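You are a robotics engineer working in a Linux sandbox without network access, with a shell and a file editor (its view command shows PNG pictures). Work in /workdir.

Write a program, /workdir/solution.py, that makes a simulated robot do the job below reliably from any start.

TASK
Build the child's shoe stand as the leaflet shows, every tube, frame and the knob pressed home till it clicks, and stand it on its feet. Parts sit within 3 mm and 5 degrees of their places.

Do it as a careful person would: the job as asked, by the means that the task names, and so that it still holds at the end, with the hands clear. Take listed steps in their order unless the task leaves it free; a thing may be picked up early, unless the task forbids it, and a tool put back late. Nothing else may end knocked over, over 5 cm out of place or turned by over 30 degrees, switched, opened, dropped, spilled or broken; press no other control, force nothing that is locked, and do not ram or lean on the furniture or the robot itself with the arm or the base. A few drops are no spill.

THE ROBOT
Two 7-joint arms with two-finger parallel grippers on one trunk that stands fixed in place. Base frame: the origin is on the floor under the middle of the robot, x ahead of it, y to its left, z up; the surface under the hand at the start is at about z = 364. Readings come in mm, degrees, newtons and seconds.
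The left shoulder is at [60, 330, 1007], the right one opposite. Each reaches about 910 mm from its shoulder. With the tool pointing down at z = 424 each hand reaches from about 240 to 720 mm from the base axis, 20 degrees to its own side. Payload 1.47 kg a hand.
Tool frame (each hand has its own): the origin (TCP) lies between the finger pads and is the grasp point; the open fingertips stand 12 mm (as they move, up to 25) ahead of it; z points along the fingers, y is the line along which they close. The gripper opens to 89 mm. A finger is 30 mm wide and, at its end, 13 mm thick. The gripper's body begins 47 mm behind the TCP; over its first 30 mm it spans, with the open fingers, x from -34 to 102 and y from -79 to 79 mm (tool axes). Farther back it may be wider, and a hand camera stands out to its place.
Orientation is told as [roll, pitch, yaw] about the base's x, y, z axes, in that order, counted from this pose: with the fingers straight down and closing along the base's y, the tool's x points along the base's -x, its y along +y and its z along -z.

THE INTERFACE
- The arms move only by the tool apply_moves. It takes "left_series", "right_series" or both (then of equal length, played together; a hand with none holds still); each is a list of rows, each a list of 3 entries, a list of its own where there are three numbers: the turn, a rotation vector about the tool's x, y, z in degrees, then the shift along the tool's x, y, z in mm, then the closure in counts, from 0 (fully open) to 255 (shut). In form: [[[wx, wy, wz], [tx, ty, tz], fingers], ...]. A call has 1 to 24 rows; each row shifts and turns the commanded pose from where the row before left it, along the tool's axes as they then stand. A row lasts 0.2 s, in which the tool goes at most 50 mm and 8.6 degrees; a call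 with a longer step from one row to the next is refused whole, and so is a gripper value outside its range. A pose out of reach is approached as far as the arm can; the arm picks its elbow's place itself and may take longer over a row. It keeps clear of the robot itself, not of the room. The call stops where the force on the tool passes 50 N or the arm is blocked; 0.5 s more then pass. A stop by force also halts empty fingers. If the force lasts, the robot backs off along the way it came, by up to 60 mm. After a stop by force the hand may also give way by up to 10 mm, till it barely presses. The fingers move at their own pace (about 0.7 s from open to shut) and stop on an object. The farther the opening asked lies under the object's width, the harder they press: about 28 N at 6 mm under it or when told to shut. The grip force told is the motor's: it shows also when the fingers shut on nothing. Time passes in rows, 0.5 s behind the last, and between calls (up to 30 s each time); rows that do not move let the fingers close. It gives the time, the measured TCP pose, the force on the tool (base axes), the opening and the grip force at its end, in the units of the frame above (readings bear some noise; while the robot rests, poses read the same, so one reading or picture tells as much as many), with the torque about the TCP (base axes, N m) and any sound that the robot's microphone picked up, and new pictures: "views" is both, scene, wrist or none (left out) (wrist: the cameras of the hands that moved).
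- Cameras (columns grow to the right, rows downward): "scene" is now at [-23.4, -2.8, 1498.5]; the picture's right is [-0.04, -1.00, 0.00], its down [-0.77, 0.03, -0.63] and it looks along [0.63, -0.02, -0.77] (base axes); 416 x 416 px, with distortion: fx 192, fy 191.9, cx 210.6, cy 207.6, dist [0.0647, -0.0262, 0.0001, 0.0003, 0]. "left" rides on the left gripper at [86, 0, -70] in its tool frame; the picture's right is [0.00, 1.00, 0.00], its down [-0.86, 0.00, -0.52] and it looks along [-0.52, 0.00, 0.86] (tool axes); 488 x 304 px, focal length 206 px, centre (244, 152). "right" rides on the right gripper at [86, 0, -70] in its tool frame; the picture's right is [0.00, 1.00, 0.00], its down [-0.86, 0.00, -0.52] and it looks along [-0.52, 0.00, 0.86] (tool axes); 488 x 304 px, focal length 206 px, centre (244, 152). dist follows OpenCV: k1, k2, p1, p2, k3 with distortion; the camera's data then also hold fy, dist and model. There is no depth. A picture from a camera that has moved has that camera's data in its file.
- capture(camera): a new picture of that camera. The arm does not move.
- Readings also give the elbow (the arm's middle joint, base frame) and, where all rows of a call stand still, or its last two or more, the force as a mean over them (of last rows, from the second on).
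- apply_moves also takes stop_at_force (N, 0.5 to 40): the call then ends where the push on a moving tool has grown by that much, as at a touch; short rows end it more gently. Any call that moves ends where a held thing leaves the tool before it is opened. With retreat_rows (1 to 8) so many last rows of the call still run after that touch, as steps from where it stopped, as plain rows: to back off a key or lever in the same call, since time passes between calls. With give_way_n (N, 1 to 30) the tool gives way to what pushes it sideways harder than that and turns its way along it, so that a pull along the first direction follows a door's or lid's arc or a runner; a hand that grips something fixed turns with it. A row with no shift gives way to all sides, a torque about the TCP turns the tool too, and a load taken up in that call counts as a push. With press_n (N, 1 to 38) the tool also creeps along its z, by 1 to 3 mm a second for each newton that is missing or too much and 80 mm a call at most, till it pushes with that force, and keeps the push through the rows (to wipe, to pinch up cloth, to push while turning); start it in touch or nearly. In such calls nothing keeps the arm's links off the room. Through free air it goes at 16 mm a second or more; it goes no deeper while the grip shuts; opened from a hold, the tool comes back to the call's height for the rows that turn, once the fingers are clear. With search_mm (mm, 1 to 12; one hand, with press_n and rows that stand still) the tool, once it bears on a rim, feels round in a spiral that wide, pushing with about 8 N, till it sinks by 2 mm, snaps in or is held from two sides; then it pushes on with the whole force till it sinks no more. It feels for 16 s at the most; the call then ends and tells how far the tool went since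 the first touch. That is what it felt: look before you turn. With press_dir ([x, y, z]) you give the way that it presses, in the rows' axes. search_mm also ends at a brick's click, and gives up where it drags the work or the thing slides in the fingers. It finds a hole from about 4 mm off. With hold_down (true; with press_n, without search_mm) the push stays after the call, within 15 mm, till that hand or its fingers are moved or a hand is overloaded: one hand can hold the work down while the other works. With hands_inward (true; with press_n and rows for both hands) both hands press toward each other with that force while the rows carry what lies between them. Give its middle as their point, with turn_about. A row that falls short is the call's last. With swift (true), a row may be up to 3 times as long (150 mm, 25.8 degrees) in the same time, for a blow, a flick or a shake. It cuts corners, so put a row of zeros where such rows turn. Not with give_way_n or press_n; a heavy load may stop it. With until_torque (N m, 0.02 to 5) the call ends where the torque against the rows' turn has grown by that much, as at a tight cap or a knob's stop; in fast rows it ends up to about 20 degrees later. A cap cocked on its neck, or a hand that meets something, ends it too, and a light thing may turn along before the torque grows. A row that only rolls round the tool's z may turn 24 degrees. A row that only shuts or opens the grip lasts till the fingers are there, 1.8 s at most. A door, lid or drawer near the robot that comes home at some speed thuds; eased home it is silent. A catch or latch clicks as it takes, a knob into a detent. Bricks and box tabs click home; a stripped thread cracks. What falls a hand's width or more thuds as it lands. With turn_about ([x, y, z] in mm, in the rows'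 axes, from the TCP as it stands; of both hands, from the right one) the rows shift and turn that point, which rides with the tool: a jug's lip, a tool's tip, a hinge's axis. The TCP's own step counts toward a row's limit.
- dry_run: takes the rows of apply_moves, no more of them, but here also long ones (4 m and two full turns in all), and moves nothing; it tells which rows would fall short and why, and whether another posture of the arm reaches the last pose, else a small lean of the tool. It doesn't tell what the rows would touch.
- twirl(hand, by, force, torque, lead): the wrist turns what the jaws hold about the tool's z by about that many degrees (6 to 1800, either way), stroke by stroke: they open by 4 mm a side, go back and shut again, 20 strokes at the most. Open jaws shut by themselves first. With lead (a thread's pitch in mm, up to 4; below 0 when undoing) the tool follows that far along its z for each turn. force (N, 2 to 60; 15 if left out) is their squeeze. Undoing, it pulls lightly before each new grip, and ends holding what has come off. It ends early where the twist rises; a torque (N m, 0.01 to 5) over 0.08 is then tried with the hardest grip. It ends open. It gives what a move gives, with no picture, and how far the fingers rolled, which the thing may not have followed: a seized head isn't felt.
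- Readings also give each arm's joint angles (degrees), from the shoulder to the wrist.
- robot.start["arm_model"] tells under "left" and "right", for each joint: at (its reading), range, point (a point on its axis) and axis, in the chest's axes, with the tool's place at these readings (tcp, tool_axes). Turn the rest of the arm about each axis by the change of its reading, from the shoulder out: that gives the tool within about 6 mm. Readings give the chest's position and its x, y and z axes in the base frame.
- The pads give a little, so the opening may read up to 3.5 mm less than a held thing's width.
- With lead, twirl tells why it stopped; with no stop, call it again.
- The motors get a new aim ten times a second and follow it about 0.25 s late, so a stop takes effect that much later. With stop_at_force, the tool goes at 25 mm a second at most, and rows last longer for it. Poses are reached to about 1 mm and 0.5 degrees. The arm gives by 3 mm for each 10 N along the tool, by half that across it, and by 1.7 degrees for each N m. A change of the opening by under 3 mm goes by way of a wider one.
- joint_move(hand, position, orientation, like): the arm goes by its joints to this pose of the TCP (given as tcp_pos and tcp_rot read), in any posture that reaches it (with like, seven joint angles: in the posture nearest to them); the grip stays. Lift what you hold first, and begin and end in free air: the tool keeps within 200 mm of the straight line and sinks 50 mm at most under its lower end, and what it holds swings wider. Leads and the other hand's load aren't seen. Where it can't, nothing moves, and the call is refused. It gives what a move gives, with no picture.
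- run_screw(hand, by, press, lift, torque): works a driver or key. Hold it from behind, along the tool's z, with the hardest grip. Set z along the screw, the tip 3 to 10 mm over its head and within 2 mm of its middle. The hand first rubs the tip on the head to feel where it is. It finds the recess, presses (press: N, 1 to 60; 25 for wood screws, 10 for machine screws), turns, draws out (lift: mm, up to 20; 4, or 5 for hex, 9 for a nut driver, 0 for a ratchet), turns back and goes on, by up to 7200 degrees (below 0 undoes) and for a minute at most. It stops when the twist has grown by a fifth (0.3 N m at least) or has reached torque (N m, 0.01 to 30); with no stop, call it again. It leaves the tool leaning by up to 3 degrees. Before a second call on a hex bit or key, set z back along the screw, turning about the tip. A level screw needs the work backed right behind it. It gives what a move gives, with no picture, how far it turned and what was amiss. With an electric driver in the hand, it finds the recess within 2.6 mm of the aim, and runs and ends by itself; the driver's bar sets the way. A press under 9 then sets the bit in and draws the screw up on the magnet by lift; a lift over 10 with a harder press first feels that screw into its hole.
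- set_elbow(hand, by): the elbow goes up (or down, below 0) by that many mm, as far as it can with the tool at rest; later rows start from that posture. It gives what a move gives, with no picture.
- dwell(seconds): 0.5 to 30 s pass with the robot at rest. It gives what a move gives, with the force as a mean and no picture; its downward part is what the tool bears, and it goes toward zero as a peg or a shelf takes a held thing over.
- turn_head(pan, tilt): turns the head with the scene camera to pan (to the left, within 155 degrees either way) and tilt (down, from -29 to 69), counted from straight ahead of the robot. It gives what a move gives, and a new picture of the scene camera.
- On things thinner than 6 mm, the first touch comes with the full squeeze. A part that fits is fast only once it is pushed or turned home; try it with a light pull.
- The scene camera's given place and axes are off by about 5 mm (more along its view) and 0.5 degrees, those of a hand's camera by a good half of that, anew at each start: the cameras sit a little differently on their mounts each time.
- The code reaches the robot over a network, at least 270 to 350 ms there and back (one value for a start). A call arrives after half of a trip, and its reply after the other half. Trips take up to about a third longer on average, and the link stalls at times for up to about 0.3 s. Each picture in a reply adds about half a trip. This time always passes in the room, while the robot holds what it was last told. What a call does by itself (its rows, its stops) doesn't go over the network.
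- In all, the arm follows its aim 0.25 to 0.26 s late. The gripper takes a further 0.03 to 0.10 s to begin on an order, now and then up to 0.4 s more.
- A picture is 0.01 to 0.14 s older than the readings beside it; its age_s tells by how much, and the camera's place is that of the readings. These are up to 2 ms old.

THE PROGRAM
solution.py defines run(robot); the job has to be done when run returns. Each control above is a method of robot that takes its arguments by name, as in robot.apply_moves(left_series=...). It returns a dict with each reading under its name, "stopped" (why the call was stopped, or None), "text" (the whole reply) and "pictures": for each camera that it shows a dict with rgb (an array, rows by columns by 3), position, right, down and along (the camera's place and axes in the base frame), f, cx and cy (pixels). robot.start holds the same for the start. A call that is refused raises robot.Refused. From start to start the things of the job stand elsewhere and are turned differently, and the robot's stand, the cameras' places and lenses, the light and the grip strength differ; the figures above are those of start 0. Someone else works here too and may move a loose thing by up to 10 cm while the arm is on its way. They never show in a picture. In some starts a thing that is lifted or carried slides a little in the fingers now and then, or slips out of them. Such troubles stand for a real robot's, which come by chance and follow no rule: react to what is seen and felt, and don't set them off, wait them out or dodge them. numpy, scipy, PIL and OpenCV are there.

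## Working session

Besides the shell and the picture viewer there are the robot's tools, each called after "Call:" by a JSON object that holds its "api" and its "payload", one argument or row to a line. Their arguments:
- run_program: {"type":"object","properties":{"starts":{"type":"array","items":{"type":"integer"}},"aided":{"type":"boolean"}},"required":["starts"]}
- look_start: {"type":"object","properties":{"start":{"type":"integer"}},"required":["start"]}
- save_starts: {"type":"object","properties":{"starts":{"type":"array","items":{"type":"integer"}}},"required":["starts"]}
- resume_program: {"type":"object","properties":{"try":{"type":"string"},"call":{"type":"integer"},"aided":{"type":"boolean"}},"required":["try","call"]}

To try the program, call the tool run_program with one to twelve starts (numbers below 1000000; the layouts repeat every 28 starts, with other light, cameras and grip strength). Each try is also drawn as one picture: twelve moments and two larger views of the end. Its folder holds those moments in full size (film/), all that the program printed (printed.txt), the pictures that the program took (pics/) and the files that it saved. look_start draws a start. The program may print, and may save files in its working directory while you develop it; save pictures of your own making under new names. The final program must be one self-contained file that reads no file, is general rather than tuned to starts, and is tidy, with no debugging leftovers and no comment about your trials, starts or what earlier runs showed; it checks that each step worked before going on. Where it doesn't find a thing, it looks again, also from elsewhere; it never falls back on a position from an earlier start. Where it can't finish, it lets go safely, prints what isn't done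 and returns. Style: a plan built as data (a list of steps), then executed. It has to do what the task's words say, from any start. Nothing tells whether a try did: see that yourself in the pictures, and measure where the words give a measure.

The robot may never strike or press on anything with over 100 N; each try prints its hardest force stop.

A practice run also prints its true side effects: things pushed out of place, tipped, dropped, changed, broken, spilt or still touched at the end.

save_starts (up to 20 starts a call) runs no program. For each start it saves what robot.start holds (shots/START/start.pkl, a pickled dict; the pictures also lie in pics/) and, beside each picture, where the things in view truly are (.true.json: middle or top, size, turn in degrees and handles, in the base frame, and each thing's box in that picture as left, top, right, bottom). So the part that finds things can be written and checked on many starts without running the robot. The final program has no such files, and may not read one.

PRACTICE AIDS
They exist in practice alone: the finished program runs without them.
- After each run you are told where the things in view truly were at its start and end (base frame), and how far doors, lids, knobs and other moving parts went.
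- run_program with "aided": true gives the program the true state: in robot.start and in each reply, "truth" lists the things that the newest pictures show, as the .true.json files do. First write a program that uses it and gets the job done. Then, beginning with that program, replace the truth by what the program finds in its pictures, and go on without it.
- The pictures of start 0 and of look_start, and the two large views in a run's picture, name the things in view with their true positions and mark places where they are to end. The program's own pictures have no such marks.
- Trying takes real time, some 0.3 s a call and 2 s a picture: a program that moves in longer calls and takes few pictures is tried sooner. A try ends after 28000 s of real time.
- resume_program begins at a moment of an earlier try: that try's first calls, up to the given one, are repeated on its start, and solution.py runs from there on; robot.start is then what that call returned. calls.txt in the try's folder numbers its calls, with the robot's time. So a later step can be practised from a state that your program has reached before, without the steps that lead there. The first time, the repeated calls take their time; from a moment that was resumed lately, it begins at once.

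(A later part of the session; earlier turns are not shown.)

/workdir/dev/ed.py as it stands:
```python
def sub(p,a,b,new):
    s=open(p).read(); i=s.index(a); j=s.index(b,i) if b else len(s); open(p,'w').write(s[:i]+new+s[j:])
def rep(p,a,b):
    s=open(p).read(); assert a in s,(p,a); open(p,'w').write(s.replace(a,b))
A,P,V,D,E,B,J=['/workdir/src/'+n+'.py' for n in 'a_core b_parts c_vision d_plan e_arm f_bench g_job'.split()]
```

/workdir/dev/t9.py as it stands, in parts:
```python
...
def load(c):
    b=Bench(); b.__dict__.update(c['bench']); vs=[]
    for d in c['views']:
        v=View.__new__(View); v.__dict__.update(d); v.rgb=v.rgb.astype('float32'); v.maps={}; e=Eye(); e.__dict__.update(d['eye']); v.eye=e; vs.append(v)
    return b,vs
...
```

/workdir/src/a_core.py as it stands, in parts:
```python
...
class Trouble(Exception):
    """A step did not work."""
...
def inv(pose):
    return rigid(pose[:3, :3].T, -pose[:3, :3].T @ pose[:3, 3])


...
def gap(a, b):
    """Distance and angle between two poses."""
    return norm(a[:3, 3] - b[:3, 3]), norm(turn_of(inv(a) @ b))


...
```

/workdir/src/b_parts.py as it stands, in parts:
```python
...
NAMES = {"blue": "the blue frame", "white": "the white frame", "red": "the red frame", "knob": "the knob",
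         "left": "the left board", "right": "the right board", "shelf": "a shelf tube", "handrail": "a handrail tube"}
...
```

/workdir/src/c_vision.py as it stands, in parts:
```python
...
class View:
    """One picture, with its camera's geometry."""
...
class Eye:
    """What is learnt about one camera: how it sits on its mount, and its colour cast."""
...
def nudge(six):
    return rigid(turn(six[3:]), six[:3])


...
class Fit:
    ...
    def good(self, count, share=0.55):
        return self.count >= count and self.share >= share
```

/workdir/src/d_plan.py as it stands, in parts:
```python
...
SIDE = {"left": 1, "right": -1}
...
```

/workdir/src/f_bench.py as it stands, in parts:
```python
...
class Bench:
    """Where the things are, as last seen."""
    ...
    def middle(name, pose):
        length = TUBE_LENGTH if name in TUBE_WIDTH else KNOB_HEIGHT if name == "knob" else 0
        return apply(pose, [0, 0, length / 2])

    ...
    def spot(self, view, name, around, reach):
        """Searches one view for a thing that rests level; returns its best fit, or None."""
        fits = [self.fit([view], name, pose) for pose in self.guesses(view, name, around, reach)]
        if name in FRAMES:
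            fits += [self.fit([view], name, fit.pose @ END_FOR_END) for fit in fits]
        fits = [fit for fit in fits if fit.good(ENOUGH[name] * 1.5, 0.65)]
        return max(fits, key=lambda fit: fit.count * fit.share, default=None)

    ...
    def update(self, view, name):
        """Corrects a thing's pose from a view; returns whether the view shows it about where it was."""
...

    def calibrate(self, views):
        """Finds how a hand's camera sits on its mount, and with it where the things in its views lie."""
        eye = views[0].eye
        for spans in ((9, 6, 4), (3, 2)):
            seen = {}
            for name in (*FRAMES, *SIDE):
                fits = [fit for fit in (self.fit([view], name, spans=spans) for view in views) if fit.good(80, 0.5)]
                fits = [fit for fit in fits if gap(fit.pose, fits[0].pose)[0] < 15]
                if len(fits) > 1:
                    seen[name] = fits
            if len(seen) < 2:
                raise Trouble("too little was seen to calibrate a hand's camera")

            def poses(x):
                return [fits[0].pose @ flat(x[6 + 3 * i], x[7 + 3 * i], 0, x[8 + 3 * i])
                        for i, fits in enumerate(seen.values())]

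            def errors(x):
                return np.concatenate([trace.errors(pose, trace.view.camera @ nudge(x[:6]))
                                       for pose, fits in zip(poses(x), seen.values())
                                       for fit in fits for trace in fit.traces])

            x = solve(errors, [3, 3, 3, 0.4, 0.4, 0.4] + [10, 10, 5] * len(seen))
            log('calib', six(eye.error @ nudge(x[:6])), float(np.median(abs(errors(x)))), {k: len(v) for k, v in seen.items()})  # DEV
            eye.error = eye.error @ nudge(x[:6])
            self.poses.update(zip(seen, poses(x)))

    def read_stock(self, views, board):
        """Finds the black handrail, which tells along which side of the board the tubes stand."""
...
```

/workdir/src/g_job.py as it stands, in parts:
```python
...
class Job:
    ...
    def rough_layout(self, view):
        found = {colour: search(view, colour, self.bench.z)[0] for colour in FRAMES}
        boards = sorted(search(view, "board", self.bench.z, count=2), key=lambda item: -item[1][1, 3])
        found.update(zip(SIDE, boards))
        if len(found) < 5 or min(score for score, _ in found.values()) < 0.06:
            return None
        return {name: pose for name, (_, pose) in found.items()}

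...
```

```bash
cd /workdir; cat > dev/calib.py <<'E'
import sys; sys.path.insert(0,'/workdir/dev')
from lib import *
import re
def log(*a): pass
def six(T): return np.r_[T[:3,3],Rotation.from_matrix(T[:3,:3]).as_euler('xyz',degrees=True)]
def pics(run):
    L=pickle.load(open(run+'/log.pkl','rb')); out=[]
    for n,name,k,r in L:
        if name=='capture':
            out.append((k['camera'],r['pictures'][k['camera']],r[k['camera']+'_opening']))
            if len(out)==9: break
    return out
def survey(P,extra):
    job=Job.__new__(Job); bench=job.bench=Bench(); eyes={h:Eye() for h in SIDE}; V=[]
    for h,p,o in P:
        v=View(p,eyes[h],o); v.given=v.given@extra[h]; V.append((h,v))
    scene=V[0][1]; rough=job.rough_layout(scene)
    if not rough: return 'rough'
    bench.poses=dict(rough); middle=(rough["left"][:3,3]+rough["right"][:3,3])/2
    for part in (V[1:5],V[5:9]):
        h=part[0][0]; views=[v for _,v in part]
        for name,pose in bench.poses.items():
            if SIDE[h]*(pose[1,3]-middle[1])>-100:
                fit=bench.spot(views[0],name,pose[:3,3],130)
                bench.poses[name]=fit.pose if fit else pose
        try: bench.calibrate(views)
        except Trouble as e: return 'calib '+h
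        bench.read_stock(views,h)
    return {h:extra[h]@eyes[h].error for h in SIDE},bench.poses
if __name__=='__main__':
  runs=sorted(glob.glob('/workdir/runs/03[0-2]_*')+glob.glob('/workdir/runs/02[45]_*'))[int(sys.argv[1])::int(sys.argv[2])]
  for run in runs:
    txt=open(run+'/log.txt').read()
    if '== 0 find' not in txt: continue
    P=pics(run); rng=np.random.default_rng(len(txt)); I={h:np.eye(4) for h in SIDE}
    ref=survey(P,I); out=run[-14:]
    if isinstance(ref,str): print(out,'REF',ref,flush=True); continue
    for z in (-13,13):
        want={h:nudge(np.r_[rng.normal(0,3,2),z,rng.normal(0,.35,3)]) for h in SIDE}
        r=survey(P,{h:ref[0][h]@inv(want[h]) for h in SIDE})
        if isinstance(r,str): out+=' | '+r
        else: out+=' | '+' '.join('%.1f/%.2f'%gap(r[0][h],ref[0][h]) for h in SIDE)+' p%.1f/%.1f'%tuple(np.max([gap(r[1][n],ref[1][n]) for n in r[1]],0))
    print(out,flush=True)
E
(timeout 550 python dev/calib.py 0 4 > /tmp/c1.txt 2>&1 &); timeout 550 python dev/calib.py 1 4 > /tmp/c2.txt 2>&1; sleep 10; cat /tmp/c1.txt /tmp/c2.txt
```

```text
Traceback (most recent call last):
  File "/workdir/dev/calib.py", line 35, in <module>
    P=pics(run); rng=np.random.default_rng(len(txt)); I={h:np.eye(4) for h in SIDE}
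  File "/workdir/dev/calib.py", line 10, in pics
    out.append((k['camera'],r['pictures'][k['camera']],r[k['camera']+'_opening']))
                                                       ~^^^^^^^^^^^^^^^^^^^^^^^^
KeyError: 'right_opening'
Traceback (most recent call last):
  File "/workdir/dev/calib.py", line 35, in <module>
    P=pics(run); rng=np.random.default_rng(len(txt)); I={h:np.eye(4) for h in SIDE}
  File "/workdir/dev/calib.py", line 10, in pics
    out.append((k['camera'],r['pictures'][k['camera']],r[k['camera']+'_opening']))
                                                       ~^^^^^^^^^^^^^^^^^^^^^^^^
KeyError: 'right_opening'
```

```bash
cd /workdir; sed -i "s/,r\[k\['camera'\]+'_opening'\]))/,89.0))/" dev/calib.py
(timeout 550 python dev/calib.py 0 4 > /tmp/c1.txt 2>&1 &); timeout 550 python dev/calib.py 1 4 > /tmp/c2.txt 2>&1; sleep 10; cat /tmp/c1.txt /tmp/c2.txt
```

```text
calib [-0.34 -3.03  8.46 -0.21  0.4   0.02] 0.23 {'blue': 2, 'white': 2}
calib [ 1.56 -3.27 10.2  -0.25  0.2  -0.  ] 0.24 {'blue': 4, 'white': 2, 'red': 4, 'right': 4}
stock right 0 94.0 [0.61 0.82 0.78 0.78 0.23 1.24 1.21 1.11 1.06 0.99]
calib [ 0.84  0.91 -1.59  0.16 -0.22  0.21] 0.31 {'blue': 4, 'white': 3, 'red': 2, 'left': 4}
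calib [ 0.93  1.09 -1.57  0.19 -0.23  0.24] 0.29 {'blue': 4, 'white': 3, 'red': 2, 'left': 4}
stock left 0 -94.0 [0.39 0.71 0.76 0.84 0.82 0.91 0.87 0.85 0.83 0.87]
/024_start2802 | calib right | calib right
calib [-2.09 -0.6   1.6  -0.06  0.17  0.05] 0.3 {'blue': 4, 'white': 2, 'red': 4, 'right': 4}
calib [-2.11 -0.61  1.67 -0.06  0.17  0.05] 0.28 {'blue': 4, 'white': 2, 'red': 4, 'right': 4}
stock right 0 94.0 [0.55 0.77 0.7  0.7  0.28 1.07 1.02 1.01 1.   0.97]
calib [-0.06  1.58  0.42  0.16  0.   -0.03] 0.34 {'blue': 4, 'white': 4, 'red': 2, 'left': 4}
calib [-0.06  1.65  0.41  0.17  0.01 -0.02] 0.32 {'blue': 4, 'white': 4, 'red': 2, 'left': 4}
stock left 0 -94.0 [0.34 0.75 0.8  0.81 0.8  0.83 0.8  0.77 0.89 0.93]
calib [-3.04  1.87 10.8  -0.5  -0.17  0.17] 0.42 {'blue': 2, 'red': 2}
calib [-1.83  1.03 12.55 -0.63 -0.31  0.58] 0.33 {'blue': 4, 'red': 4}
stock right 0 47.0 [0.81 0.84 0.82 0.7  0.72 1.09 1.17 1.   1.02 0.97]
calib [-2.16 -2.01 10.88  0.38 -0.1  -0.09] 0.34 {'white': 2, 'red': 2}
calib [-1.96 -0.49 12.8   0.57 -0.14 -0.07] 0.32 {'blue': 4, 'white': 4, 'red': 2, 'left': 4}
stock left 0 -94.0 [0.34 0.77 0.79 0.8  0.8  0.83 0.8  0.77 0.89 0.93]
/024_start2810 | calib right | 0.4/0.05 0.5/0.04 p12.9/1.7
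calib [ 0.86 -1.24  6.08  0.1   0.41  0.31] 0.25 {'blue': 3, 'white': 3, 'red': 2, 'left': 2}
calib [ 1.06 -1.    6.58  0.13  0.43  0.35] 0.24 {'blue': 4, 'white': 3, 'red': 3, 'left': 4}
stock left 0 -94.0 [0.36 0.75 0.76 0.76 0.77 0.79 0.77 0.77 0.88 0.97]
calib [-0.84  0.39  6.23 -0.11  0.22 -0.06] 0.37 {'blue': 3, 'red': 3}
calib [ 0.2   0.32  7.11 -0.08  0.1  -0.36] 0.33 {'blue': 4, 'red': 4, 'right': 4}
stock right 0 94.0 [0.54 0.74 0.69 0.69 0.26 1.15 1.1  1.   0.99 0.97]
calib [ 0.78 -0.71  9.2   0.03  0.21 -0.08] 0.31 {'blue': 2, 'red': 2}
calib [ 0.09 -1.04 13.12  0.07  0.65 -0.03] 0.27 {'blue': 4, 'red': 3, 'left': 4}
stock left 0 -94.0 [0.36 0.75 0.74 0.76 0.77 0.79 0.77 0.77 0.88 0.97]
/024_start2820 | calib left | calib right
calib [-1.06  2.12 -2.49  0.22  0.35 -0.18] 0.24 {'blue': 4, 'white': 4, 'red': 2, 'left': 3}
calib [-1.22  2.28 -2.47  0.24  0.38 -0.19] 0.23 {'blue': 4, 'white': 4, 'red': 2, 'left': 3}
stock left 0 -94.0 [0.37 0.8  0.81 0.83 0.85 0.79 0.8  0.88 0.91 1.  ]
calib [-2.06  0.    3.31  0.28  0.21 -0.32] 0.29 {'blue': 4, 'white': 2, 'red': 4, 'right': 2}
calib [-2.03  0.11  3.49  0.31  0.2  -0.35] 0.28 {'blue': 4, 'white': 3, 'red': 4, 'right': 4}
stock right 0 94.0 [0.75 0.75 0.7  0.71 0.23 1.12 1.1  1.07 1.02 1.17]
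ns/030_start17 | calib left | calib left
calib [ 2.1  -1.36 -4.37  0.08 -0.01 -0.08] 0.34 {'blue': 4, 'white': 2, 'red': 3, 'right': 3}
calib [ 2.14 -1.39 -4.65  0.07 -0.02 -0.09] 0.32 {'blue': 4, 'white': 2, 'red': 3, 'right': 3}
stock right 0 94.0 [0.58 0.74 0.71 0.71 0.3  1.03 1.   1.13 0.92 0.95]
calib [ 0.31 -0.55 -2.52  0.07  0.12 -0.02] 0.25 {'blue': 4, 'white': 3, 'left': 4}
calib [ 0.18 -0.71 -2.66  0.05  0.14 -0.03] 0.23 {'blue': 4, 'white': 3, 'left': 4}
stock left 0 -94.0 [0.27 0.72 0.75 0.76 0.79 0.84 0.82 0.76 0.85 0.87]
calib [ -2.04   1.84 -11.43  -0.24   0.06   0.42] 0.35 {'white': 2, 'red': 2}
calib [ -1.7    1.22 -12.72  -0.3    0.     0.37] 0.31 {'blue': 4, 'white': 2, 'red': 3, 'right': 3}
stock right 0 94.0 [0.58 0.75 0.7  0.7  0.3  1.03 1.   1.13 0.92 0.95]
calib [-2.54 -0.59 11.26  0.62 -0.5   0.3 ] 0.35 {'blue': 3, 'white': 2, 'red': 3}
calib [-1.68 -0.62 12.33  0.67 -0.58  0.11] 0.34 {'blue': 4, 'white': 2, 'red': 3}
stock right 180 -47.0 [0.89 0.86 0.88 0.9  1.06 1.06 0.85 0.91 0.92 0.93]
/030_start3003 | calib left | calib left
calib [-1.98  0.42  4.59  0.15  0.18  0.21] 0.23 {'blue': 4, 'white': 4, 'red': 2, 'left': 4}
calib [-1.98  0.48  4.67  0.16  0.19  0.23] 0.22 {'blue': 4, 'white': 4, 'red': 2, 'left': 4}
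stock left 0 -94.0 [0.36 0.85 0.87 0.82 0.65 0.8  0.76 0.77 0.88 0.97]
calib [-2.27 -1.67  3.93 -0.11 -0.02 -0.25] 0.24 {'blue': 4, 'white': 2, 'red': 4, 'right': 3}
calib [-2.28 -1.64  3.98 -0.11 -0.01 -0.25] 0.23 {'blue': 4, 'white': 2, 'red': 4, 'right': 3}
stock right 0 94.0 [0.72 0.73 0.71 0.68 0.3  1.05 1.05 1.04 1.05 1.13]
calib [-3.12 -1.87 11.44  0.12 -0.02 -0.09] 0.28 {'blue': 2, 'white': 2, 'red': 2}
calib [-3.66 -1.75 12.9   0.11  0.02 -0.14] 0.22 {'blue': 4, 'white': 4, 'red': 2, 'left': 2}
stock left 0 -94.0 [0.36 0.86 0.87 0.82 0.65 0.8  0.76 0.76 0.88 0.97]
calib [-1.03 -6.5  10.57  0.44  0.08  0.36] 0.21 {'blue': 2, 'white': 2}
calib [ 1.72 -7.34 12.6   0.36 -0.19  0.44] 0.25 {'blue': 4, 'white': 2, 'red': 4}
stock right 0 94.0 [0.84 0.93 0.95 0.94 0.6  1.07 1.04 1.02 1.07 1.21]
/030_start3007 | calib left | 0.2/0.02 0.7/0.08 p9.7/0.6
calib [-2.08  2.87 -2.5   0.01 -0.12 -0.02] 0.29 {'blue': 4, 'red': 3, 'right': 4}
calib [-2.15  3.   -2.62  0.02 -0.11 -0.02] 0.27 {'blue': 4, 'red': 3, 'right': 4}
stock right 0 94.0 [0.75 0.76 0.74 0.75 0.26 1.18 1.15 1.07 0.94 0.96]
calib [-4.61  2.12  0.92  0.2   0.04 -0.15] 0.23 {'blue': 4, 'white': 3, 'red': 2, 'left': 4}
calib [-4.58  2.31  1.    0.22  0.04 -0.15] 0.22 {'blue': 4, 'white': 3, 'red': 2, 'left': 4}
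stock left 0 -94.0 [0.47 0.81 0.73 0.77 0.83 0.89 0.86 0.84 0.93 0.96]
s/031_start408 | calib right | calib right
calib [-0.44  0.47 -5.85 -0.14  0.13  0.26] 0.26 {'blue': 4, 'white': 3, 'red': 2, 'left': 4}
calib [-0.49  0.6  -6.08 -0.12  0.14  0.3 ] 0.25 {'blue': 4, 'white': 3, 'red': 3, 'left': 4}
stock left 0 -94.0 [0.29 0.75 0.77 0.77 0.76 0.77 0.78 0.74 0.87 0.98]
calib [ 2.2   0.03  2.92  0.04 -0.15  0.08] 0.29 {'blue': 4, 'red': 4, 'right': 4}
calib [ 2.26  0.09  2.97  0.05 -0.16  0.1 ] 0.29 {'blue': 4, 'red': 4, 'right': 4}
stock right 0 94.0 [0.55 0.77 0.72 0.71 0.29 1.09 1.07 1.   1.   0.96]
s/031_start412 | calib left | calib left
calib [-1.28 -0.6   5.62 -0.26 -0.12 -0.25] 0.25 {'blue': 3, 'white': 3, 'red': 2, 'left': 3}
calib [-1.25 -0.64  5.98 -0.27 -0.13 -0.33] 0.26 {'blue': 4, 'white': 3, 'red': 3, 'left': 4}
stock left 0 -94.0 [0.4  0.73 0.74 0.8  0.84 0.8  0.75 0.71 0.82 0.88]
calib [ 2.9  -0.86 -3.68 -0.16 -0.03 -0.08] 0.25 {'blue': 4, 'white': 2, 'red': 3, 'right': 3}
calib [ 3.   -1.1  -3.89 -0.19 -0.03 -0.08] 0.25 {'blue': 4, 'white': 2, 'red': 4, 'right': 4}
stock right 0 94.0 [0.57 0.75 0.74 0.73 0.29 1.15 1.11 1.09 1.05 1.21]
s/031_start416 | calib left | calib left
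calib [ 0.49 -1.88 -5.38  0.02 -0.11 -0.14] 0.3 {'blue': 4, 'white': 3, 'red': 2, 'left': 3}
calib [ 0.56 -2.17 -5.59 -0.02 -0.13 -0.18] 0.29 {'blue': 4, 'white': 3, 'red': 2, 'left': 3}
stock left 0 -94.0 [0.36 0.74 0.73 0.73 0.76 0.8  0.75 0.79 0.9  0.98]
calib [-4.09 -2.15  2.16  0.22 -0.35 -0.04] 0.3 {'blue': 4, 'white': 2, 'red': 3, 'right': 2}
calib [-4.02 -1.96  2.25  0.25 -0.37 -0.09] 0.28 {'blue': 4, 'white': 2, 'red': 3, 'right': 4}
stock right 0 94.0 [0.79 0.74 0.7  0.71 0.22 1.09 1.05 1.03 0.98 1.22]
calib [  1.01   0.67 -11.83  -0.04  -0.03  -0.14] 0.43 {'blue': 3, 'red': 2}
calib [  1.89   0.25 -12.84  -0.01  -0.18   0.08] 0.29 {'blue': 4, 'white': 3, 'red': 2, 'left': 2}
stock left 0 -94.0 [0.46 0.79 0.68 0.69 0.74 0.8  0.76 0.74 0.89 0.96]
calib [  0.49   2.11 -12.51  -0.19   0.57  -0.1 ] 0.33 {'blue': 3, 'white': 2}
calib [  0.48   2.19 -12.93  -0.16   0.62  -0.23] 0.28 {'blue': 4, 'white': 2, 'red': 3, 'right': 3}
stock right 0 94.0 [0.79 0.73 0.69 0.71 0.22 1.08 1.05 1.01 0.98 1.22]
calib [ 7.77 -4.   11.02 -0.45 -0.07 -0.03] 0.35 {'white': 2, 'red': 2}
calib [ 9.11 -3.35 12.79 -0.27 -0.13  0.28] 0.29 {'blue': 4, 'white': 4, 'red': 2, 'left': 4}
stock left 0 -94.0 [0.4  0.74 0.69 0.73 0.76 0.79 0.76 0.7  0.75 0.98]
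calib [-3.16 -4.26 10.38  0.09 -0.05 -0.04] 0.3 {'blue': 2, 'white': 2}
calib [-0.46 -4.48 12.83  0.08 -0.39 -0.19] 0.28 {'blue': 4, 'white': 2, 'red': 3, 'right': 4}
stock right 0 94.0 [0.79 0.74 0.7  0.71 0.23 1.09 1.05 1.01 0.98 1.22]
/032_start3010 | 0.6/0.10 0.1/0.02 p7.9/0.0 | 0.5/0.10 0.3/0.07 p0.4/0.1
calib [-1.26 -1.79 -0.89  0.07 -0.18 -0.  ] 0.3 {'blue': 4, 'white': 2, 'red': 3, 'right': 4}
calib [-1.19 -1.88 -0.91  0.06 -0.19  0.01] 0.29 {'blue': 4, 'white': 2, 'red': 3, 'right': 4}
stock right 0 94.0 [0.6  0.74 0.7  0.7  0.29 1.08 1.05 1.27 0.92 0.94]
calib [ 1.7   0.12 -6.81  0.27 -0.09  0.09] 0.22 {'blue': 4, 'white': 4, 'left': 3}
calib [ 1.65  0.43 -6.94  0.31 -0.08  0.06] 0.21 {'blue': 4, 'white': 4, 'red': 2, 'left': 4}
stock left 0 -94.0 [0.4  0.84 0.82 0.83 0.78 0.82 0.79 0.75 0.89 0.97]
calib [-4.97 -1.32  9.8  -0.31  0.    0.21] 0.29 {'blue': 2, 'white': 2}
calib [-1.76 -2.36 13.08 -0.46 -0.38  0.3 ] 0.27 {'blue': 4, 'white': 2, 'right': 2}
stock right 0 94.0 [0.8  0.79 0.73 0.72 0.28 1.1  0.97 1.3  0.92 0.95]
calib [-1.17 -2.76 10.93  0.2  -0.07 -0.15] 0.21 {'white': 2, 'red': 2}
calib [-1.15 -1.65 12.93  0.32 -0.08 -0.09] 0.21 {'blue': 4, 'white': 4, 'red': 2, 'left': 4}
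stock left 0 -94.0 [0.38 0.82 0.83 0.83 0.78 0.82 0.79 0.74 0.89 0.96]
s/032_start411 | calib right | 0.1/0.03 0.4/0.07 p10.6/0.0
calib [ 0.89  2.08  3.86 -0.12 -0.12  0.06] 0.26 {'blue': 4, 'red': 4, 'right': 2}
calib [ 0.92  2.25  3.94 -0.1  -0.13  0.06] 0.25 {'blue': 4, 'red': 4, 'right': 4}
stock right 0 94.0 [0.55 0.75 0.7  0.72 0.27 1.13 1.11 1.05 1.01 0.97]
calib [ 2.54  1.63 -1.81 -0.27  0.23  0.07] 0.3 {'blue': 4, 'white': 2, 'red': 3, 'right': 3}
calib [ 2.66  1.54 -1.85 -0.28  0.22  0.07] 0.29 {'blue': 4, 'white': 2, 'red': 3, 'right': 3}
stock right 0 94.0 [0.66 0.78 0.73 0.72 0.27 1.16 1.11 1.07 1.05 1.23]
calib [-0.32 -2.75  4.6  -0.31 -0.06 -0.02] 0.28 {'blue': 4, 'white': 4, 'red': 2, 'left': 4}
calib [-0.23 -2.83  4.59 -0.33 -0.07 -0.03] 0.27 {'blue': 4, 'white': 4, 'red': 2, 'left': 4}
stock left 0 -94.0 [0.31 0.8  0.83 0.83 0.83 0.82 0.8  0.71 0.82 0.87]
calib [ 1.01 -1.7  12.08  0.21  0.19  0.17] 0.3 {'white': 2, 'red': 3}
calib [ 1.84 -1.06 12.88  0.25  0.08  0.11] 0.29 {'blue': 4, 'white': 2, 'red': 3, 'right': 4}
stock right 0 94.0 [0.67 0.78 0.73 0.72 0.27 1.16 1.12 1.04 1.05 1.23]
/024_start2803 | calib right | calib left
calib [ 1.59 -0.2   1.33 -0.23  0.18  0.08] 0.24 {'blue': 4, 'white': 3, 'red': 2, 'left': 4}
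calib [ 1.62 -0.2   1.35 -0.23  0.18  0.09] 0.23 {'blue': 4, 'white': 3, 'red': 2, 'left': 4}
stock left 0 -94.0 [0.39 0.82 0.84 0.83 0.85 0.85 0.83 0.85 1.01 1.07]
calib [-1.02 -2.53  3.01  0.09 -0.37  0.16] 0.26 {'blue': 4, 'white': 2, 'red': 3, 'right': 2}
calib [-1.06 -2.53  3.05  0.09 -0.36  0.18] 0.26 {'blue': 4, 'white': 2, 'red': 3, 'right': 2}
stock right 0 94.0 [0.77 0.76 0.73 0.72 0.25 1.13 1.12 1.08 1.   1.19]
/024_start2814 | calib left | calib left
calib [-2.31 -1.11 -1.37  0.14 -0.17  0.1 ] 0.29 {'blue': 4, 'white': 3, 'red': 2, 'left': 4}
calib [-2.47 -1.1  -1.44  0.16 -0.14  0.12] 0.27 {'blue': 4, 'white': 3, 'red': 3, 'left': 4}
stock left 0 -94.0 [0.27 0.75 0.75 0.76 0.77 0.84 0.86 0.87 0.9  0.93]
calib [-0.12 -1.38  1.    0.12 -0.26 -0.28] 0.27 {'blue': 4, 'red': 4, 'right': 4}
calib [-0.11 -1.37  1.02  0.12 -0.27 -0.3 ] 0.26 {'blue': 4, 'red': 4, 'right': 4}
stock right 0 94.0 [0.54 0.72 0.67 0.66 0.28 1.07 1.04 1.01 1.03 0.96]
calib [-0.71 -4.39 10.27  0.81  0.09 -0.07] 0.32 {'blue': 2, 'red': 2}
calib [-1.01 -3.99 13.19  0.85  0.43 -0.18] 0.32 {'blue': 4, 'red': 3}
stock left 0 -47.0 [0.88 0.74 0.76 0.78 0.85 0.79 0.94 0.94 0.99 0.97]
/024_start2823 | calib left | calib right
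calib [ 2.59  1.49 -2.11  0.12  0.34  0.18] 0.22 {'blue': 4, 'white': 4, 'red': 2, 'left': 4}
calib [ 2.61  1.56 -2.15  0.13  0.34  0.23] 0.21 {'blue': 4, 'white': 4, 'red': 2, 'left': 4}
stock left 0 -94.0 [0.44 0.81 0.84 0.84 0.67 0.84 0.82 0.84 0.91 0.98]
calib [-1.85  1.4  -0.54  0.11  0.22 -0.09] 0.26 {'blue': 4, 'white': 3, 'red': 4, 'right': 2}
calib [-1.93  1.5  -0.5   0.12  0.22 -0.11] 0.25 {'blue': 4, 'white': 3, 'red': 4, 'right': 3}
stock right 0 94.0 [0.75 0.74 0.72 0.78 0.3  1.25 1.13 1.09 1.03 1.02]
calib [-2.06  1.43 11.15  0.08 -0.26  0.25] 0.22 {'white': 2, 'red': 2}
calib [-2.09  3.17 12.91  0.24 -0.32  0.13] 0.21 {'blue': 4, 'white': 4, 'red': 2, 'left': 3}
stock left 0 -94.0 [0.42 0.81 0.83 0.83 0.67 0.84 0.81 0.83 0.91 0.97]
calib [-4.87 -3.87 10.87  0.16 -0.08  0.04] 0.22 {'blue': 2, 'white': 2}
calib [-1.85 -2.77 12.76  0.27 -0.32 -0.03] 0.26 {'blue': 4, 'white': 4, 'red': 4, 'right': 2}
stock right 0 94.0 [0.74 0.74 0.73 0.78 0.3  1.25 1.13 1.   1.01 1.02]
/030_start3000 | calib left | 0.2/0.04 0.4/0.08 p0.4/0.1
calib [ 0.    2.09 -2.67  0.13 -0.17 -0.15] 0.23 {'blue': 4, 'white': 4, 'red': 3, 'right': 4}
calib [-0.01  2.06 -2.8   0.13 -0.18 -0.17] 0.22 {'blue': 4, 'white': 3, 'red': 4, 'right': 4}
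stock right 0 94.0 [0.59 0.75 0.69 0.73 0.26 1.12 1.1  1.05 0.96 0.98]
calib [-3.5   2.29  3.5   0.1   0.06  0.12] 0.33 {'blue': 4, 'white': 4, 'red': 2, 'left': 3}
calib [-3.63  2.42  3.62  0.12  0.08  0.13] 0.32 {'blue': 4, 'white': 4, 'red': 2, 'left': 4}
stock left 0 -94.0 [0.25 0.83 0.78 0.77 0.8  0.88 0.85 0.86 0.95 0.99]
/030_start3004 | calib right | calib right
calib [ 2.71  0.01 -0.12 -0.11  0.22  0.2 ] 0.31 {'blue': 4, 'white': 4, 'red': 2, 'left': 3}
calib [ 2.73  0.16 -0.07 -0.09  0.23  0.24] 0.29 {'blue': 4, 'white': 4, 'red': 2, 'left': 4}
stock left 0 -94.0 [0.37 0.75 0.77 0.82 0.72 0.83 0.78 0.77 0.87 0.9 ]
calib [ 1.07  0.14  5.88  0.03  0.03 -0.55] 0.26 {'blue': 4, 'white': 2, 'red': 4, 'right': 2}
calib [ 0.9   0.21  5.93  0.05  0.04 -0.59] 0.25 {'blue': 4, 'white': 3, 'red': 4, 'right': 4}
stock right 0 94.0 [0.73 0.72 0.7  0.77 0.27 1.12 1.1  1.1  0.87 0.97]
/030_start3008 | calib left | calib left
calib [ 0.44  2.47  4.33  0.15 -0.04 -0.42] 0.25 {'blue': 4, 'white': 2, 'red': 4, 'right': 3}
calib [ 0.56  2.72  4.49  0.18 -0.06 -0.46] 0.23 {'blue': 4, 'white': 2, 'red': 4, 'right': 4}
stock right 0 94.0 [0.78 0.76 0.69 0.72 0.25 1.12 1.12 1.07 1.   1.15]
calib [ 0.07 -1.51  3.72 -0.17 -0.08  0.34] 0.26 {'blue': 4, 'white': 4, 'red': 2, 'left': 3}
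calib [-0.03 -1.61  3.81 -0.19 -0.07  0.34] 0.25 {'blue': 4, 'white': 4, 'red': 2, 'left': 4}
stock left 0 -94.0 [0.3  0.83 0.83 0.84 0.88 0.83 0.86 0.98 1.02 1.07]
s/031_start409 | calib right | calib right
calib [-4.71 -1.37  2.45  0.3  -0.05  0.19] 0.23 {'blue': 4, 'white': 3, 'red': 2, 'left': 3}
calib [-4.58 -1.1   2.51  0.35 -0.06  0.21] 0.23 {'blue': 4, 'white': 4, 'red': 3, 'left': 3}
stock left 0 -94.0 [0.31 0.84 0.83 0.84 0.87 0.85 0.82 0.85 0.88 0.95]
calib [ 1.76 -0.4   0.47 -0.33 -0.1  -0.03] 0.26 {'blue': 4, 'white': 2, 'red': 4, 'right': 3}
calib [ 1.88 -0.55  0.52 -0.35 -0.12 -0.03] 0.26 {'blue': 4, 'white': 2, 'red': 4, 'right': 3}
stock right 0 94.0 [0.69 0.75 0.75 0.75 0.29 1.15 1.14 1.07 1.04 1.  ]
calib [ 2.34 -2.1  11.61 -0.1   0.35 -0.03] 0.3 {'blue': 3, 'red': 2}
calib [ 1.14 -2.26 13.   -0.2   0.52 -0.32] 0.27 {'blue': 4, 'red': 3, 'left': 4}
stock left 0 -94.0 [0.32 0.84 0.84 0.84 0.87 0.85 0.8  0.76 0.88 0.99]
calib [ 4.68 -2.16 10.23  0.03  0.43  0.48] 0.24 {'blue': 2, 'white': 2}
calib [ 7.48 -2.9  12.66 -0.12  0.12  0.71] 0.26 {'blue': 4, 'white': 2, 'red': 4, 'right': 3}
stock right 0 94.0 [0.69 0.75 0.75 0.75 0.29 1.15 1.13 1.07 1.04 0.99]
s/031_start413 | calib left | 0.1/0.02 0.4/0.05 p0.2/0.1
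calib [ 4.9  -1.79 -0.75 -0.07 -0.04 -0.23] 0.26 {'blue': 4, 'white': 2, 'red': 3, 'right': 3}
calib [ 4.9  -1.85 -0.74 -0.08 -0.05 -0.26] 0.25 {'blue': 4, 'white': 2, 'red': 3, 'right': 3}
stock right 0 94.0 [0.68 0.77 0.74 0.74 0.26 1.08 1.03 1.   0.96 0.9 ]
calib [ 1.01  1.62 -0.8   0.21  0.08  0.08] 0.26 {'blue': 4, 'white': 4, 'left': 4}
calib [ 1.06  1.78 -0.78  0.24  0.08  0.11] 0.25 {'blue': 4, 'white': 4, 'left': 4}
stock left 0 -94.0 [0.42 0.76 0.77 0.76 0.8  0.85 0.82 0.84 0.95 0.98]
s/031_start417 | calib right | calib right
calib [ 0.98  1.82 -3.3  -0.18 -0.01  0.12] 0.22 {'blue': 4, 'white': 2, 'red': 2, 'left': 4}
calib [ 0.97  1.79 -3.45 -0.18 -0.    0.14] 0.21 {'blue': 4, 'white': 2, 'red': 2, 'left': 4}
stock left 0 -94.0 [0.68 0.85 0.79 0.81 0.82 0.83 0.8  0.78 0.99 1.09]
calib [ 1.44 -0.92  1.33  0.04 -0.07 -0.15] 0.3 {'blue': 4, 'red': 4, 'right': 3}
calib [ 1.39 -0.74  1.36  0.06 -0.08 -0.18] 0.29 {'blue': 4, 'red': 4, 'right': 4}
stock right 0 94.0 [0.65 0.8  0.74 0.76 0.3  1.13 1.04 1.09 1.07 1.04]
calib [-1.08  2.14  9.82  0.36 -0.19 -0.4 ] 0.22 {'white': 2, 'red': 2}
calib [-0.48  6.47 12.77  0.81 -0.17 -0.26] 0.22 {'blue': 4, 'white': 2, 'red': 2, 'left': 4}
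stock left 180 0.0 [0.95 0.85 0.81 0.81 0.82 0.83 0.8  0.79 0.98 1.09]
/032_start3011 | calib left | calib right
calib [ 2.07  0.18  3.04  0.06 -0.14 -0.09] 0.3 {'blue': 4, 'red': 4, 'right': 4}
calib [ 2.18  0.24  3.13  0.07 -0.16 -0.1 ] 0.28 {'blue': 4, 'red': 4, 'right': 4}
stock right 0 94.0 [0.57 0.76 0.73 0.73 0.29 1.09 1.06 1.   0.98 0.96]
calib [-0.23  1.03 -5.72 -0.05  0.09  0.26] 0.28 {'blue': 4, 'white': 3, 'red': 2, 'left': 4}
calib [-0.44  1.32 -5.98 -0.    0.13  0.32] 0.26 {'blue': 4, 'white': 3, 'red': 3, 'left': 4}
stock left 0 -94.0 [0.34 0.75 0.76 0.77 0.76 0.78 0.76 0.73 0.86 0.97]
calib [-3.23  1.31 11.49  0.55 -0.06  0.  ] 0.34 {'blue': 3, 'red': 2}
calib [-1.73  2.41 12.71  0.7  -0.22  0.08] 0.3 {'blue': 4, 'red': 4}
stock right 0 94.0 [0.89 0.85 0.89 0.93 0.82 1.11 0.96 0.98 1.29 0.97]
s/032_start412 | calib right | calib left
calib [-1.17 -0.48  5.76 -0.24 -0.16 -0.31] 0.27 {'blue': 3, 'white': 3, 'red': 2, 'left': 3}
calib [-1.08 -0.54  6.02 -0.26 -0.16 -0.42] 0.27 {'blue': 4, 'white': 3, 'red': 2, 'left': 4}
stock left 0 -94.0 [0.42 0.74 0.75 0.81 0.85 0.81 0.75 0.71 0.83 0.88]
calib [ 2.81 -0.95 -3.73 -0.17 -0.04 -0.21] 0.26 {'blue': 4, 'white': 2, 'red': 4, 'right': 2}
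calib [ 2.82 -1.07 -3.88 -0.17 -0.04 -0.25] 0.25 {'blue': 4, 'white': 2, 'red': 4, 'right': 4}
stock right 0 94.0 [0.58 0.76 0.74 0.75 0.29 1.15 1.12 1.1  1.06 1.23]
```

```bash
cd /workdir; cat > /tmp/e.py <<'E'
import sys; sys.path.insert(0,'/workdir/dev')
from ed import *
rep(B,'''    def calibrate(self, views):
        """Finds how a hand's camera sits on its mount, and with it where the things in its views lie."""
        eye = views[0].eye
        for spans in ((9, 6, 4), (3, 2)):
''','''    def calibrate(self, views):
        """Finds how a hand's camera sits on its mount, and with it where the things in its views lie.

        Returns the things that it was sure of.
        """
        eye = views[0].eye
        for spans, share in (((12, 9, 6, 4), 0.25), ((12, 9, 6, 4), 0.5), ((3, 2), 0.5)):
''')
rep(B,"if fit.good(80, 0.5)]","if fit.good(160 * share, share)]")
rep(B,"[3, 3, 3, 0.4, 0.4, 0.4] +","[3, 3, 6, 0.4, 0.4, 0.4] +")
rep(B,'''            self.poses.update(zip(seen, poses(x)))
''','''            self.poses.update(zip(seen, poses(x)))
        return list(seen)
''')
rep(J,'''            bench.calibrate(views)
''','''            if arm.name not in bench.calibrate(views):
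                raise Trouble(f"{NAMES[arm.name]} was not seen well")
''')
rep('/workdir/dev/calib.py',"def log(*a): pass","import lib; lib.log=lambda *a:0")
rep('/workdir/dev/calib.py',"try: bench.calibrate(views)","try:\n            if h not in bench.calibrate(views): return 'board '+h")
E
python /tmp/e.py; (timeout 560 python dev/calib.py 0 4 > /tmp/c1.txt 2>&1 &); timeout 560 python dev/calib.py 1 4 > /tmp/c2.txt 2>&1; sleep 15; cat /tmp/c1.txt /tmp/c2.txt | cut -c1-120 | head -40
```

```text
/024_start2802 | 0.1/0.02 0.3/0.08 p21.4/0.0 | 0.2/0.08 0.1/0.05 p0.6/0.1
/024_start2810 | 0.2/0.03 0.0/0.00 p1.7/0.1 | 0.0/0.01 0.1/0.01 p1.7/0.1
/024_start2820 | 0.1/0.01 0.5/0.10 p3.7/0.7 | 0.1/0.01 0.1/0.02 p0.5/0.1
ns/030_start17 | 0.2/0.06 0.1/0.01 p1.5/0.2 | 0.2/0.04 0.0/0.00 p1.2/0.4
/030_start3003 | 0.1/0.02 0.3/0.07 p0.2/0.1 | 0.1/0.02 0.1/0.02 p1.0/0.1
/030_start3007 | 0.2/0.04 0.0/0.02 p1.1/0.2 | 0.0/0.01 0.1/0.01 p0.9/0.2
s/031_start408 | 0.0/0.01 0.2/0.03 p0.5/0.0 | 0.0/0.01 0.4/0.07 p0.3/0.0
/024_start2803 | 0.2/0.04 0.1/0.01 p24.1/0.1 | 0.1/0.02 0.0/0.01 p2.2/0.1
/024_start2814 | 0.1/0.02 0.1/0.01 p0.8/0.0 | 0.1/0.01 0.0/0.03 p1.1/0.2
/024_start2823 | 0.1/0.02 0.4/0.05 p1.6/0.3 | 0.1/0.01 0.1/0.01 p0.5/0.3
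/030_start3000 | 0.1/0.02 0.2/0.03 p1.2/0.2 | 0.0/0.01 0.1/0.04 p1.5/0.1
/030_start3004 | 0.1/0.02 0.0/0.01 p0.3/0.6 | 0.1/0.01 0.1/0.02 p1.9/0.2
/030_start3008 | 0.2/0.02 0.1/0.01 p0.4/0.1 | 0.3/0.05 0.1/0.03 p0.7/0.3
```

```bash
cd /workdir; grep -h "elbow" runs/032*/log.txt | cut -c1-200 | head -20; grep -c elbow runs/032*/log.txt; for r in 3010 3011 3012; do awk '/== 15 /,0' runs/032_start$r/log.txt | cut -c1-140; done; grep -B8 -A6 "TROUBLE 259" runs/032_start3011/log.txt | cut -c1-170
```

```text
  elbow [341.9, 396.4, 1076.7] [342.6, 368.0, 1092.8] (0.1999999999999318, 0.09999999999999706) [-11.8, 63.7, 21.3, 49.1, 6.0, 70.3, -95.1]
  elbow [330.7, -434.1, 1072.2] [337.2, -418.5, 1084.8] (13.10496089273064, 1.807418251583801) [-24.6, 67.3, 41.3, 58.4, 1.4, 69.2, -98.3]
  elbow [332.4, -401.2, 1097.6] [332.4, -401.2, 1097.6] (0.14142135623734164, 0.10000000000001284) [-18.6, 62.6, 22.7, 55.9, 19.8, 73.1, -108.4]
  elbow [336.1, -228.5, 1059.1] [336.1, -228.5, 1059.1] (1.0630145812733858, 0.10000000000000445) [23.5, 70.3, -19.8, 45.0, -17.5, 58.7, 85.3]
  elbow [331.3, -404.4, 1093.5] [333.5, -350.7, 1123.0] (0.7348469228348652, 0.10000000000000843) [-8.3, 57.0, 19.1, 60.3, 4.6, 64.7, -93.4]
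  elbow [346.7, -346.6, 1089.8] [346.7, -346.6, 1089.8] (0.37416573867743363, 0.09999999999999117) [-4.9, 64.4, 8.0, 47.6, 28.9, 73.6, -104.7]
  elbow [340.8, 347.9, 1094.1] [295.5, 229.4, 1160.1] (1.2206555615733983, 0.09999999999999651) [22.7, 48.4, 2.1, 78.0, 23.2, 47.3, -80.9]
  elbow [327.4, 431.2, 1080.0] [334.5, 406.1, 1098.9] (0.45825756949552693, 0.14142134726242123) [-20.2, 63.3, 25.9, 63.4, 11.2, 27.3, -56.1]
  elbow [334.9, -432.7, 1054.3] [339.4, -381.0, 1097.2] (0.994987437106572, 0.09999999999998546) [-14.5, 62.8, 24.6, 58.7, 24.6, 69.0, -107.8]
  elbow [338.5, -400.7, 1083.9] [341.9, -369.6, 1094.9] (0.5744562646538147, 0.09999999999999744) [-10.2, 62.3, 14.1, 50.3, 13.1, 70.9, -99.3]
  elbow [334.2, -419.0, 1084.5] [339.4, -374.9, 1107.2] (1.0198039027184655, 0.0) [-11.7, 60.8, 15.9, 53.3, 12.0, 69.5, -99.4]
runs/032_start3010/log.txt:1
runs/032_start3011/log.txt:2
runs/032_start3012/log.txt:0
runs/032_start409/log.txt:0
runs/032_start411/log.txt:0
runs/032_start412/log.txt:2
runs/032_start413/log.txt:1
runs/032_start414/log.txt:1
runs/032_start415/log.txt:1
runs/032_start416/log.txt:1
runs/032_start418/log.txt:0
runs/032_start419/log.txt:2
== 15 stand it on its feet call 383 t 683.9 692
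  stand seen 0.4 [ 688.     -2.64  740.      0.      0.   -177.8 ]
  find red [ 688.     -2.64 1022.  ] [ 692.84   -3.13 1022.     -0.      0.   -176.76] 415 0.96
  raise right [110.   0. 190.] 190.0 120.0
  in hand [-0.89  0.68  1.43 -0.65 -2.3  -0.92] 276 0.64 17.6
  in hand [ 0.05  0.08 -0.05  0.04  0.04 -0.09] 278 0.65 17.6
  down [-32.    -0.72  -2.     0.11  -0.12   0.02] [-0.2  0.5 -2.8]
  stand seen 0.71 [562.    -3.13 865.   180.   -90.     0.  ]
end 407 768
== 15 stand it on its feet call 321 t 575.6 551
  stand seen 0.42 [680.     6.15 740.     0.     0.   179.98]
  find red [ 680.      6.15 1022.  ] [ 684.61    5.44 1022.      0.      0.   -178.97] 358 0.93
  raise left [110.   0. 190.] 170.0 120.0
  in hand [-2.04  0.27 -0.19 -0.54  1.04 -0.31] 273 0.66 17.7
  down [-28.45   0.94  -1.74   0.26   0.8   -0.35] [ 1.4  0.  -3.1]
  stand seen 0.68 [ 562.      5.44  865.   -180.    -90.      0.  ]
end 343 648
== 15 stand it on its feet call 269 t 509.1 488
  stand seen 0.4 [688.    -6.67 740.     0.     0.   179.44]
  find red [ 688.     -6.67 1022.  ] [ 694.65   -6.56 1022.      0.      0.    178.68] 373 0.87
  raise right [110.   0. 190.] 190.0 120.0
  in hand [-0.86  0.44  2.81  0.33  0.26 -0.15] 275 0.65 17.5
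  down [-31.24  -1.58   1.49   0.42   0.21   0.28] [-0.1  0.5 -5.2]
  stand seen 0.69 [ 562.     -6.56  865.   -180.    -90.      0.  ]
end 291 592
   see red 435 0.79 [ 0.48 -0.18 -0.03]
  took red 11.9 [-0.86  0.74 -1.59 -0.4  -0.   -0.  ]
  in hand [-0.86  0.69  0.95 -0.02 -0.02  0.04] 493 0.86 11.9
  in hand [-0.06 -0.11  0.16 -0.08  0.09 -0.01] 503 0.89 11.9
   see red 425 0.82 [0.21 1.54 0.01]
  plan right [-10.74 -78.    30.41] 180.0 40.0 5 [ 688.84    6.04 1022.     -0.     -0.    179.42]
   see red 399 0.83 [-0.79 -0.27 -0.15]
  elbow [330.7, -434.1, 1072.2] [337.2, -418.5, 1084.8] (13.10496089273064, 1.807418251583801) [-24.6, 67.3, 41.3, 58.4, 1.4, 69.2, -98.3]
TROUBLE 259 the right arm did not get there (out of reach)
  review red 0.38 0.39 2.83
  review left 0.22 0.22 2.83
  review right 0.21 0.21 2.83
  plan right [-10.74 -78.    30.41] 180.0 40.0 5 [ 688.84    6.04 1022.     -0.     -0.    179.42]
   see red 0 0 [ 7.86 -0.41 -3.26]
   spotted red 228 0.84 [62.03 24.59  0.35]
```

```bash
cd /workdir; cat dev/calls.py; python dev/calls.py 032_start3011 254 268 red | cut -c1-220; python - <<'E'
import pickle
L=pickle.load(open('/workdir/runs/032_start3011/log.pkl','rb'))
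for n,name,k,r in L:
    if 256<=n<=260: print(n,name,{a:(b if 'series' not in a else len(b)) for a,b in k.items()}); print('   ',r['text'][:900].replace('\n',' | '))
E
```

```text
import pickle,sys,numpy as np,glob
run,a,b=sys.argv[1],int(sys.argv[2]),int(sys.argv[3])
L=pickle.load(open(glob.glob(f'/workdir/runs/{run}/log.pkl')[0],'rb'))
for n,name,k,r in L:
    if a<=n<=b:
        h='left' if 'left_series' in k or k.get('hand',k.get('camera'))=='left' else 'right'
        ex=[l[:230] for l in r['text'].split('\n') if ('short' in l or 'stopped' in l or 'heard' in l) and 'as much as was asked' not in l]
        if name=='capture':
            print(n,'capture',[(t['name'][:7],[round(x) for x in t['centre']],t.get('yaw')) for t in r.get('truth') or [] if any(w in t['name'] for w in sys.argv[4:])]); continue
        f=lambda v:None if v is None else [round(x) for x in v]
        print(n,name[:5],h[0],len(k.get(h+'_series',[])),k.get('stop_at_force',''),'*' if r.get('stopped') else '',f(r.get(h+'_tcp_pos')),f(r.get(h+'_tcp_rot')),'F',f(r.get(h+'_force')),r.get(h+'_opening'),'J',f(r.get(h+'_joint angles')),*ex)
254 capture [('red sid', [814, -238, 755], -85.0)]
255 dry_r r 3   None None F None None J None
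256 apply r 15   [736, -236, 816] [0, 40, -85] F [-1, 0, 0] 32.6 J [-30, 71, 53, 59, -10, 68, -93]
257 capture [('red sid', [814, -238, 755], -85.0)]
258 set_e r 0   [730, -236, 805] [-2, 40, -86] F [0, -6, -3] 32.6 J [-25, 67, 41, 58, 1, 69, -98]
259 apply r 1   [743, -234, 817] [2, 40, -85] F [0, -1, 0] 32.6 J [-15, 61, 21, 59, 24, 68, -108]
260 apply r 16   [470, -481, 1098] [0, 20, 160] F [0, -1, 0] 32.6 J [-35, -24, 12, 125, 8, 59, -6]
261 dry_r l 3   None None F None None J None
262 apply l 12   [376, 48, 1292] [0, 52, 180] F [0, 0, 0] 32.4 J [-16, -51, 41, 112, 11, 60, 26]
263 capture [('red sid', [814, -238, 755], -85.0)]
264 joint l 0   [471, 479, 1102] [0, 20, -160] F [0, 0, 1] 32.4 J [-24, -24, 3, 125, 2, 59, -1]
265 dry_r r 3   None None F None None J None
266 apply r 18   [738, -234, 814] [0, 40, -86] F [0, 0, 0] 32.6 J [-13, 61, 18, 58, 25, 70, -108]
267 capture [('red sid', [843, -298, 755], -85.0)]
268 dry_r r 3   None None F None None J None
256 apply_moves {'right_series': 15}
    clock: 466.2 | left_tcp_pos: [470.8, 482.2, 1101.5] | left_tcp_rot: [0.1, 20.1, -160.0] | left_force: [-0.9, 0.2, -0.3] | left_ft_torque: [-0.01, -0.04, -0.01] | left_opening: 32.4 | left_gripper_force: 0.1 | left_joint angles: [-25.8, -23.7, 4.4, 124.6, 2.7, 58.9, -2.4] | left_elbow: [-1.2, 295.1, 1296.7] | right_tcp_pos: [735.7, -236.0, 816.3] | right_tcp_rot: [-0.1, 39.9, -85.2] | right_force: [-0.7, 0.2, -0.2] | right_ft_torque: [-0.05, 0.04, 0.05] | right_opening: 32.6 | right_gripper_force: 0.0 | right_joint angles: [-29.6, 70.8, 53.0, 59.1, -10.3, 68.3, -93.3] | right_elbow: [330.7, -434.1, 1072.2] | right joints allow a turn about the tool's z of: [290.0, -90.0] | chest position: [0.1, 0.1, 1007.1] | chest axes: [[1.0, 0.0, 0.0], [0.0, 1.0, 0.0], [0.0, 0.0, 1.0]] | head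 pan, tilt: [1.8, 55.4]
257 capture {'camera': 'right'}
    taken
258 set_elbow {'hand': 'right', 'by': 120}
    clock: 468.8 | left_tcp_pos: [470.2, 481.5, 1102.1] | left_tcp_rot: [0.0, 20.1, -160.0] | left_force: [-0.4, -0.5, -0.4] | left_ft_torque: [0.05, -0.1, 0.02] | left_opening: 32.4 | left_gripper_force: 0.0 | left_joint angles: [-25.8, -23.7, 4.4, 124.7, 2.7, 58.9, -2.5] | left_elbow: [-2.5, 293.8, 1296.7] | right_tcp_pos: [729.8, -235.8, 804.6] | right_tcp_rot: [-2.3, 39.7, -86.0] | right_force: [0.0, -5.5, -2.9] | right_ft_torque: [0.66, 0.02, -0.06] | right_opening: 32.6 | right_gripper_force: 0.1 | right_joint angles: [-24.6, 67.3, 41.3, 58.4, 1.4, 69.2, -98.3] | right_elbow: [337.2, -418.5, 1084.8] | right hand out of reach, approached as far as the arm can: row 1 | chest position: [-0.1, -0.8, 1007.0] | chest axes: [[1.0, 0.001, 0.0], [-0.001, 1.0, 0.0011], [0.0, -0.0011, 1.0]] | head pan, tilt: [1.8, 55.4]
259 apply_moves {'right_series': 1}
    clock: 469.9 | left_tcp_pos: [471.1, 482.0, 1101.0] | left_tcp_rot: [0.1, 20.1, -160.0] | left_force: [0.1, 0.3, -0.1] | left_ft_torque: [-0.01, -0.01, -0.01] | left_opening: 32.4 | left_gripper_force: 0.1 | left_joint angles: [-25.8, -23.6, 4.4, 124.6, 2.7, 58.9, -2.4] | left_elbow: [-1.9, 293.3, 1297.2] | right_tcp_pos: [742.7, -233.7, 817.2] | right_tcp_rot: [2.0, 40.3, -84.6] | right_force: [-0.1, -0.6, 0.0] | right_ft_torque: [0.01, 0.02, 0.0] | right_opening: 32.6 | right_gripper_force: 0.1 | right_joint angles: [-14.7, 60.9, 20.6, 58.7, 24.0, 68.5, -108.4] | right_elbow: [335.2, -379.9, 1109.7] | right joints allow a turn about the tool's z of: [290.0, -80.0] | chest position: [-0.1, 0.1, 1007.1] | chest axes: [[1.0, 0.0, 0.0], [0.0, 1.0, 0.0], [0.0, 0.0, 1.0]] | head pan, tilt: [1.8, 55.4]
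260 apply_moves {'right_series': 16}
    clock: 474.1 | left_tcp_pos: [470.7, 481.7, 1101.5] | left_tcp_rot: [0.1, 20.1, -160.0] | left_force: [0.5, -0.2, 0.2] | left_ft_torque: [-0.03, 0.0, 0.03] | left_opening: 32.4 | left_gripper_force: 0.1 | left_joint angles: [-25.7, -23.7, 4.4, 124.6, 2.7, 59.0, -2.4] | left_elbow: [-1.9, 293.3, 1297.2] | right_tcp_pos: [470.5, -480.8, 1098.1] | right_tcp_rot: [-0.3, 20.2, 160.2] | right_force: [-0.1, -0.7, 0.4] | right_ft_torque: [0.0, 0.02, 0.02] | right_opening: 32.6 | right_gripper_force: 0.1 | right_joint angles: [-35.2, -24.5, 12.0, 125.3, 7.6, 58.6, -6.3] | right_elbow: [5.8, -279.4, 1295.2] | right joints allow a turn about the tool's z of: [220.0, -220.0] | chest position: [-0.1, 0.1, 1007.1] | chest axes: [[1.0, 0.0, 0.0], [0.0, 1.0, 0.0], [0.0, 0.0, 1.0]] | head pan, tilt: [1.8, 55.4]
```

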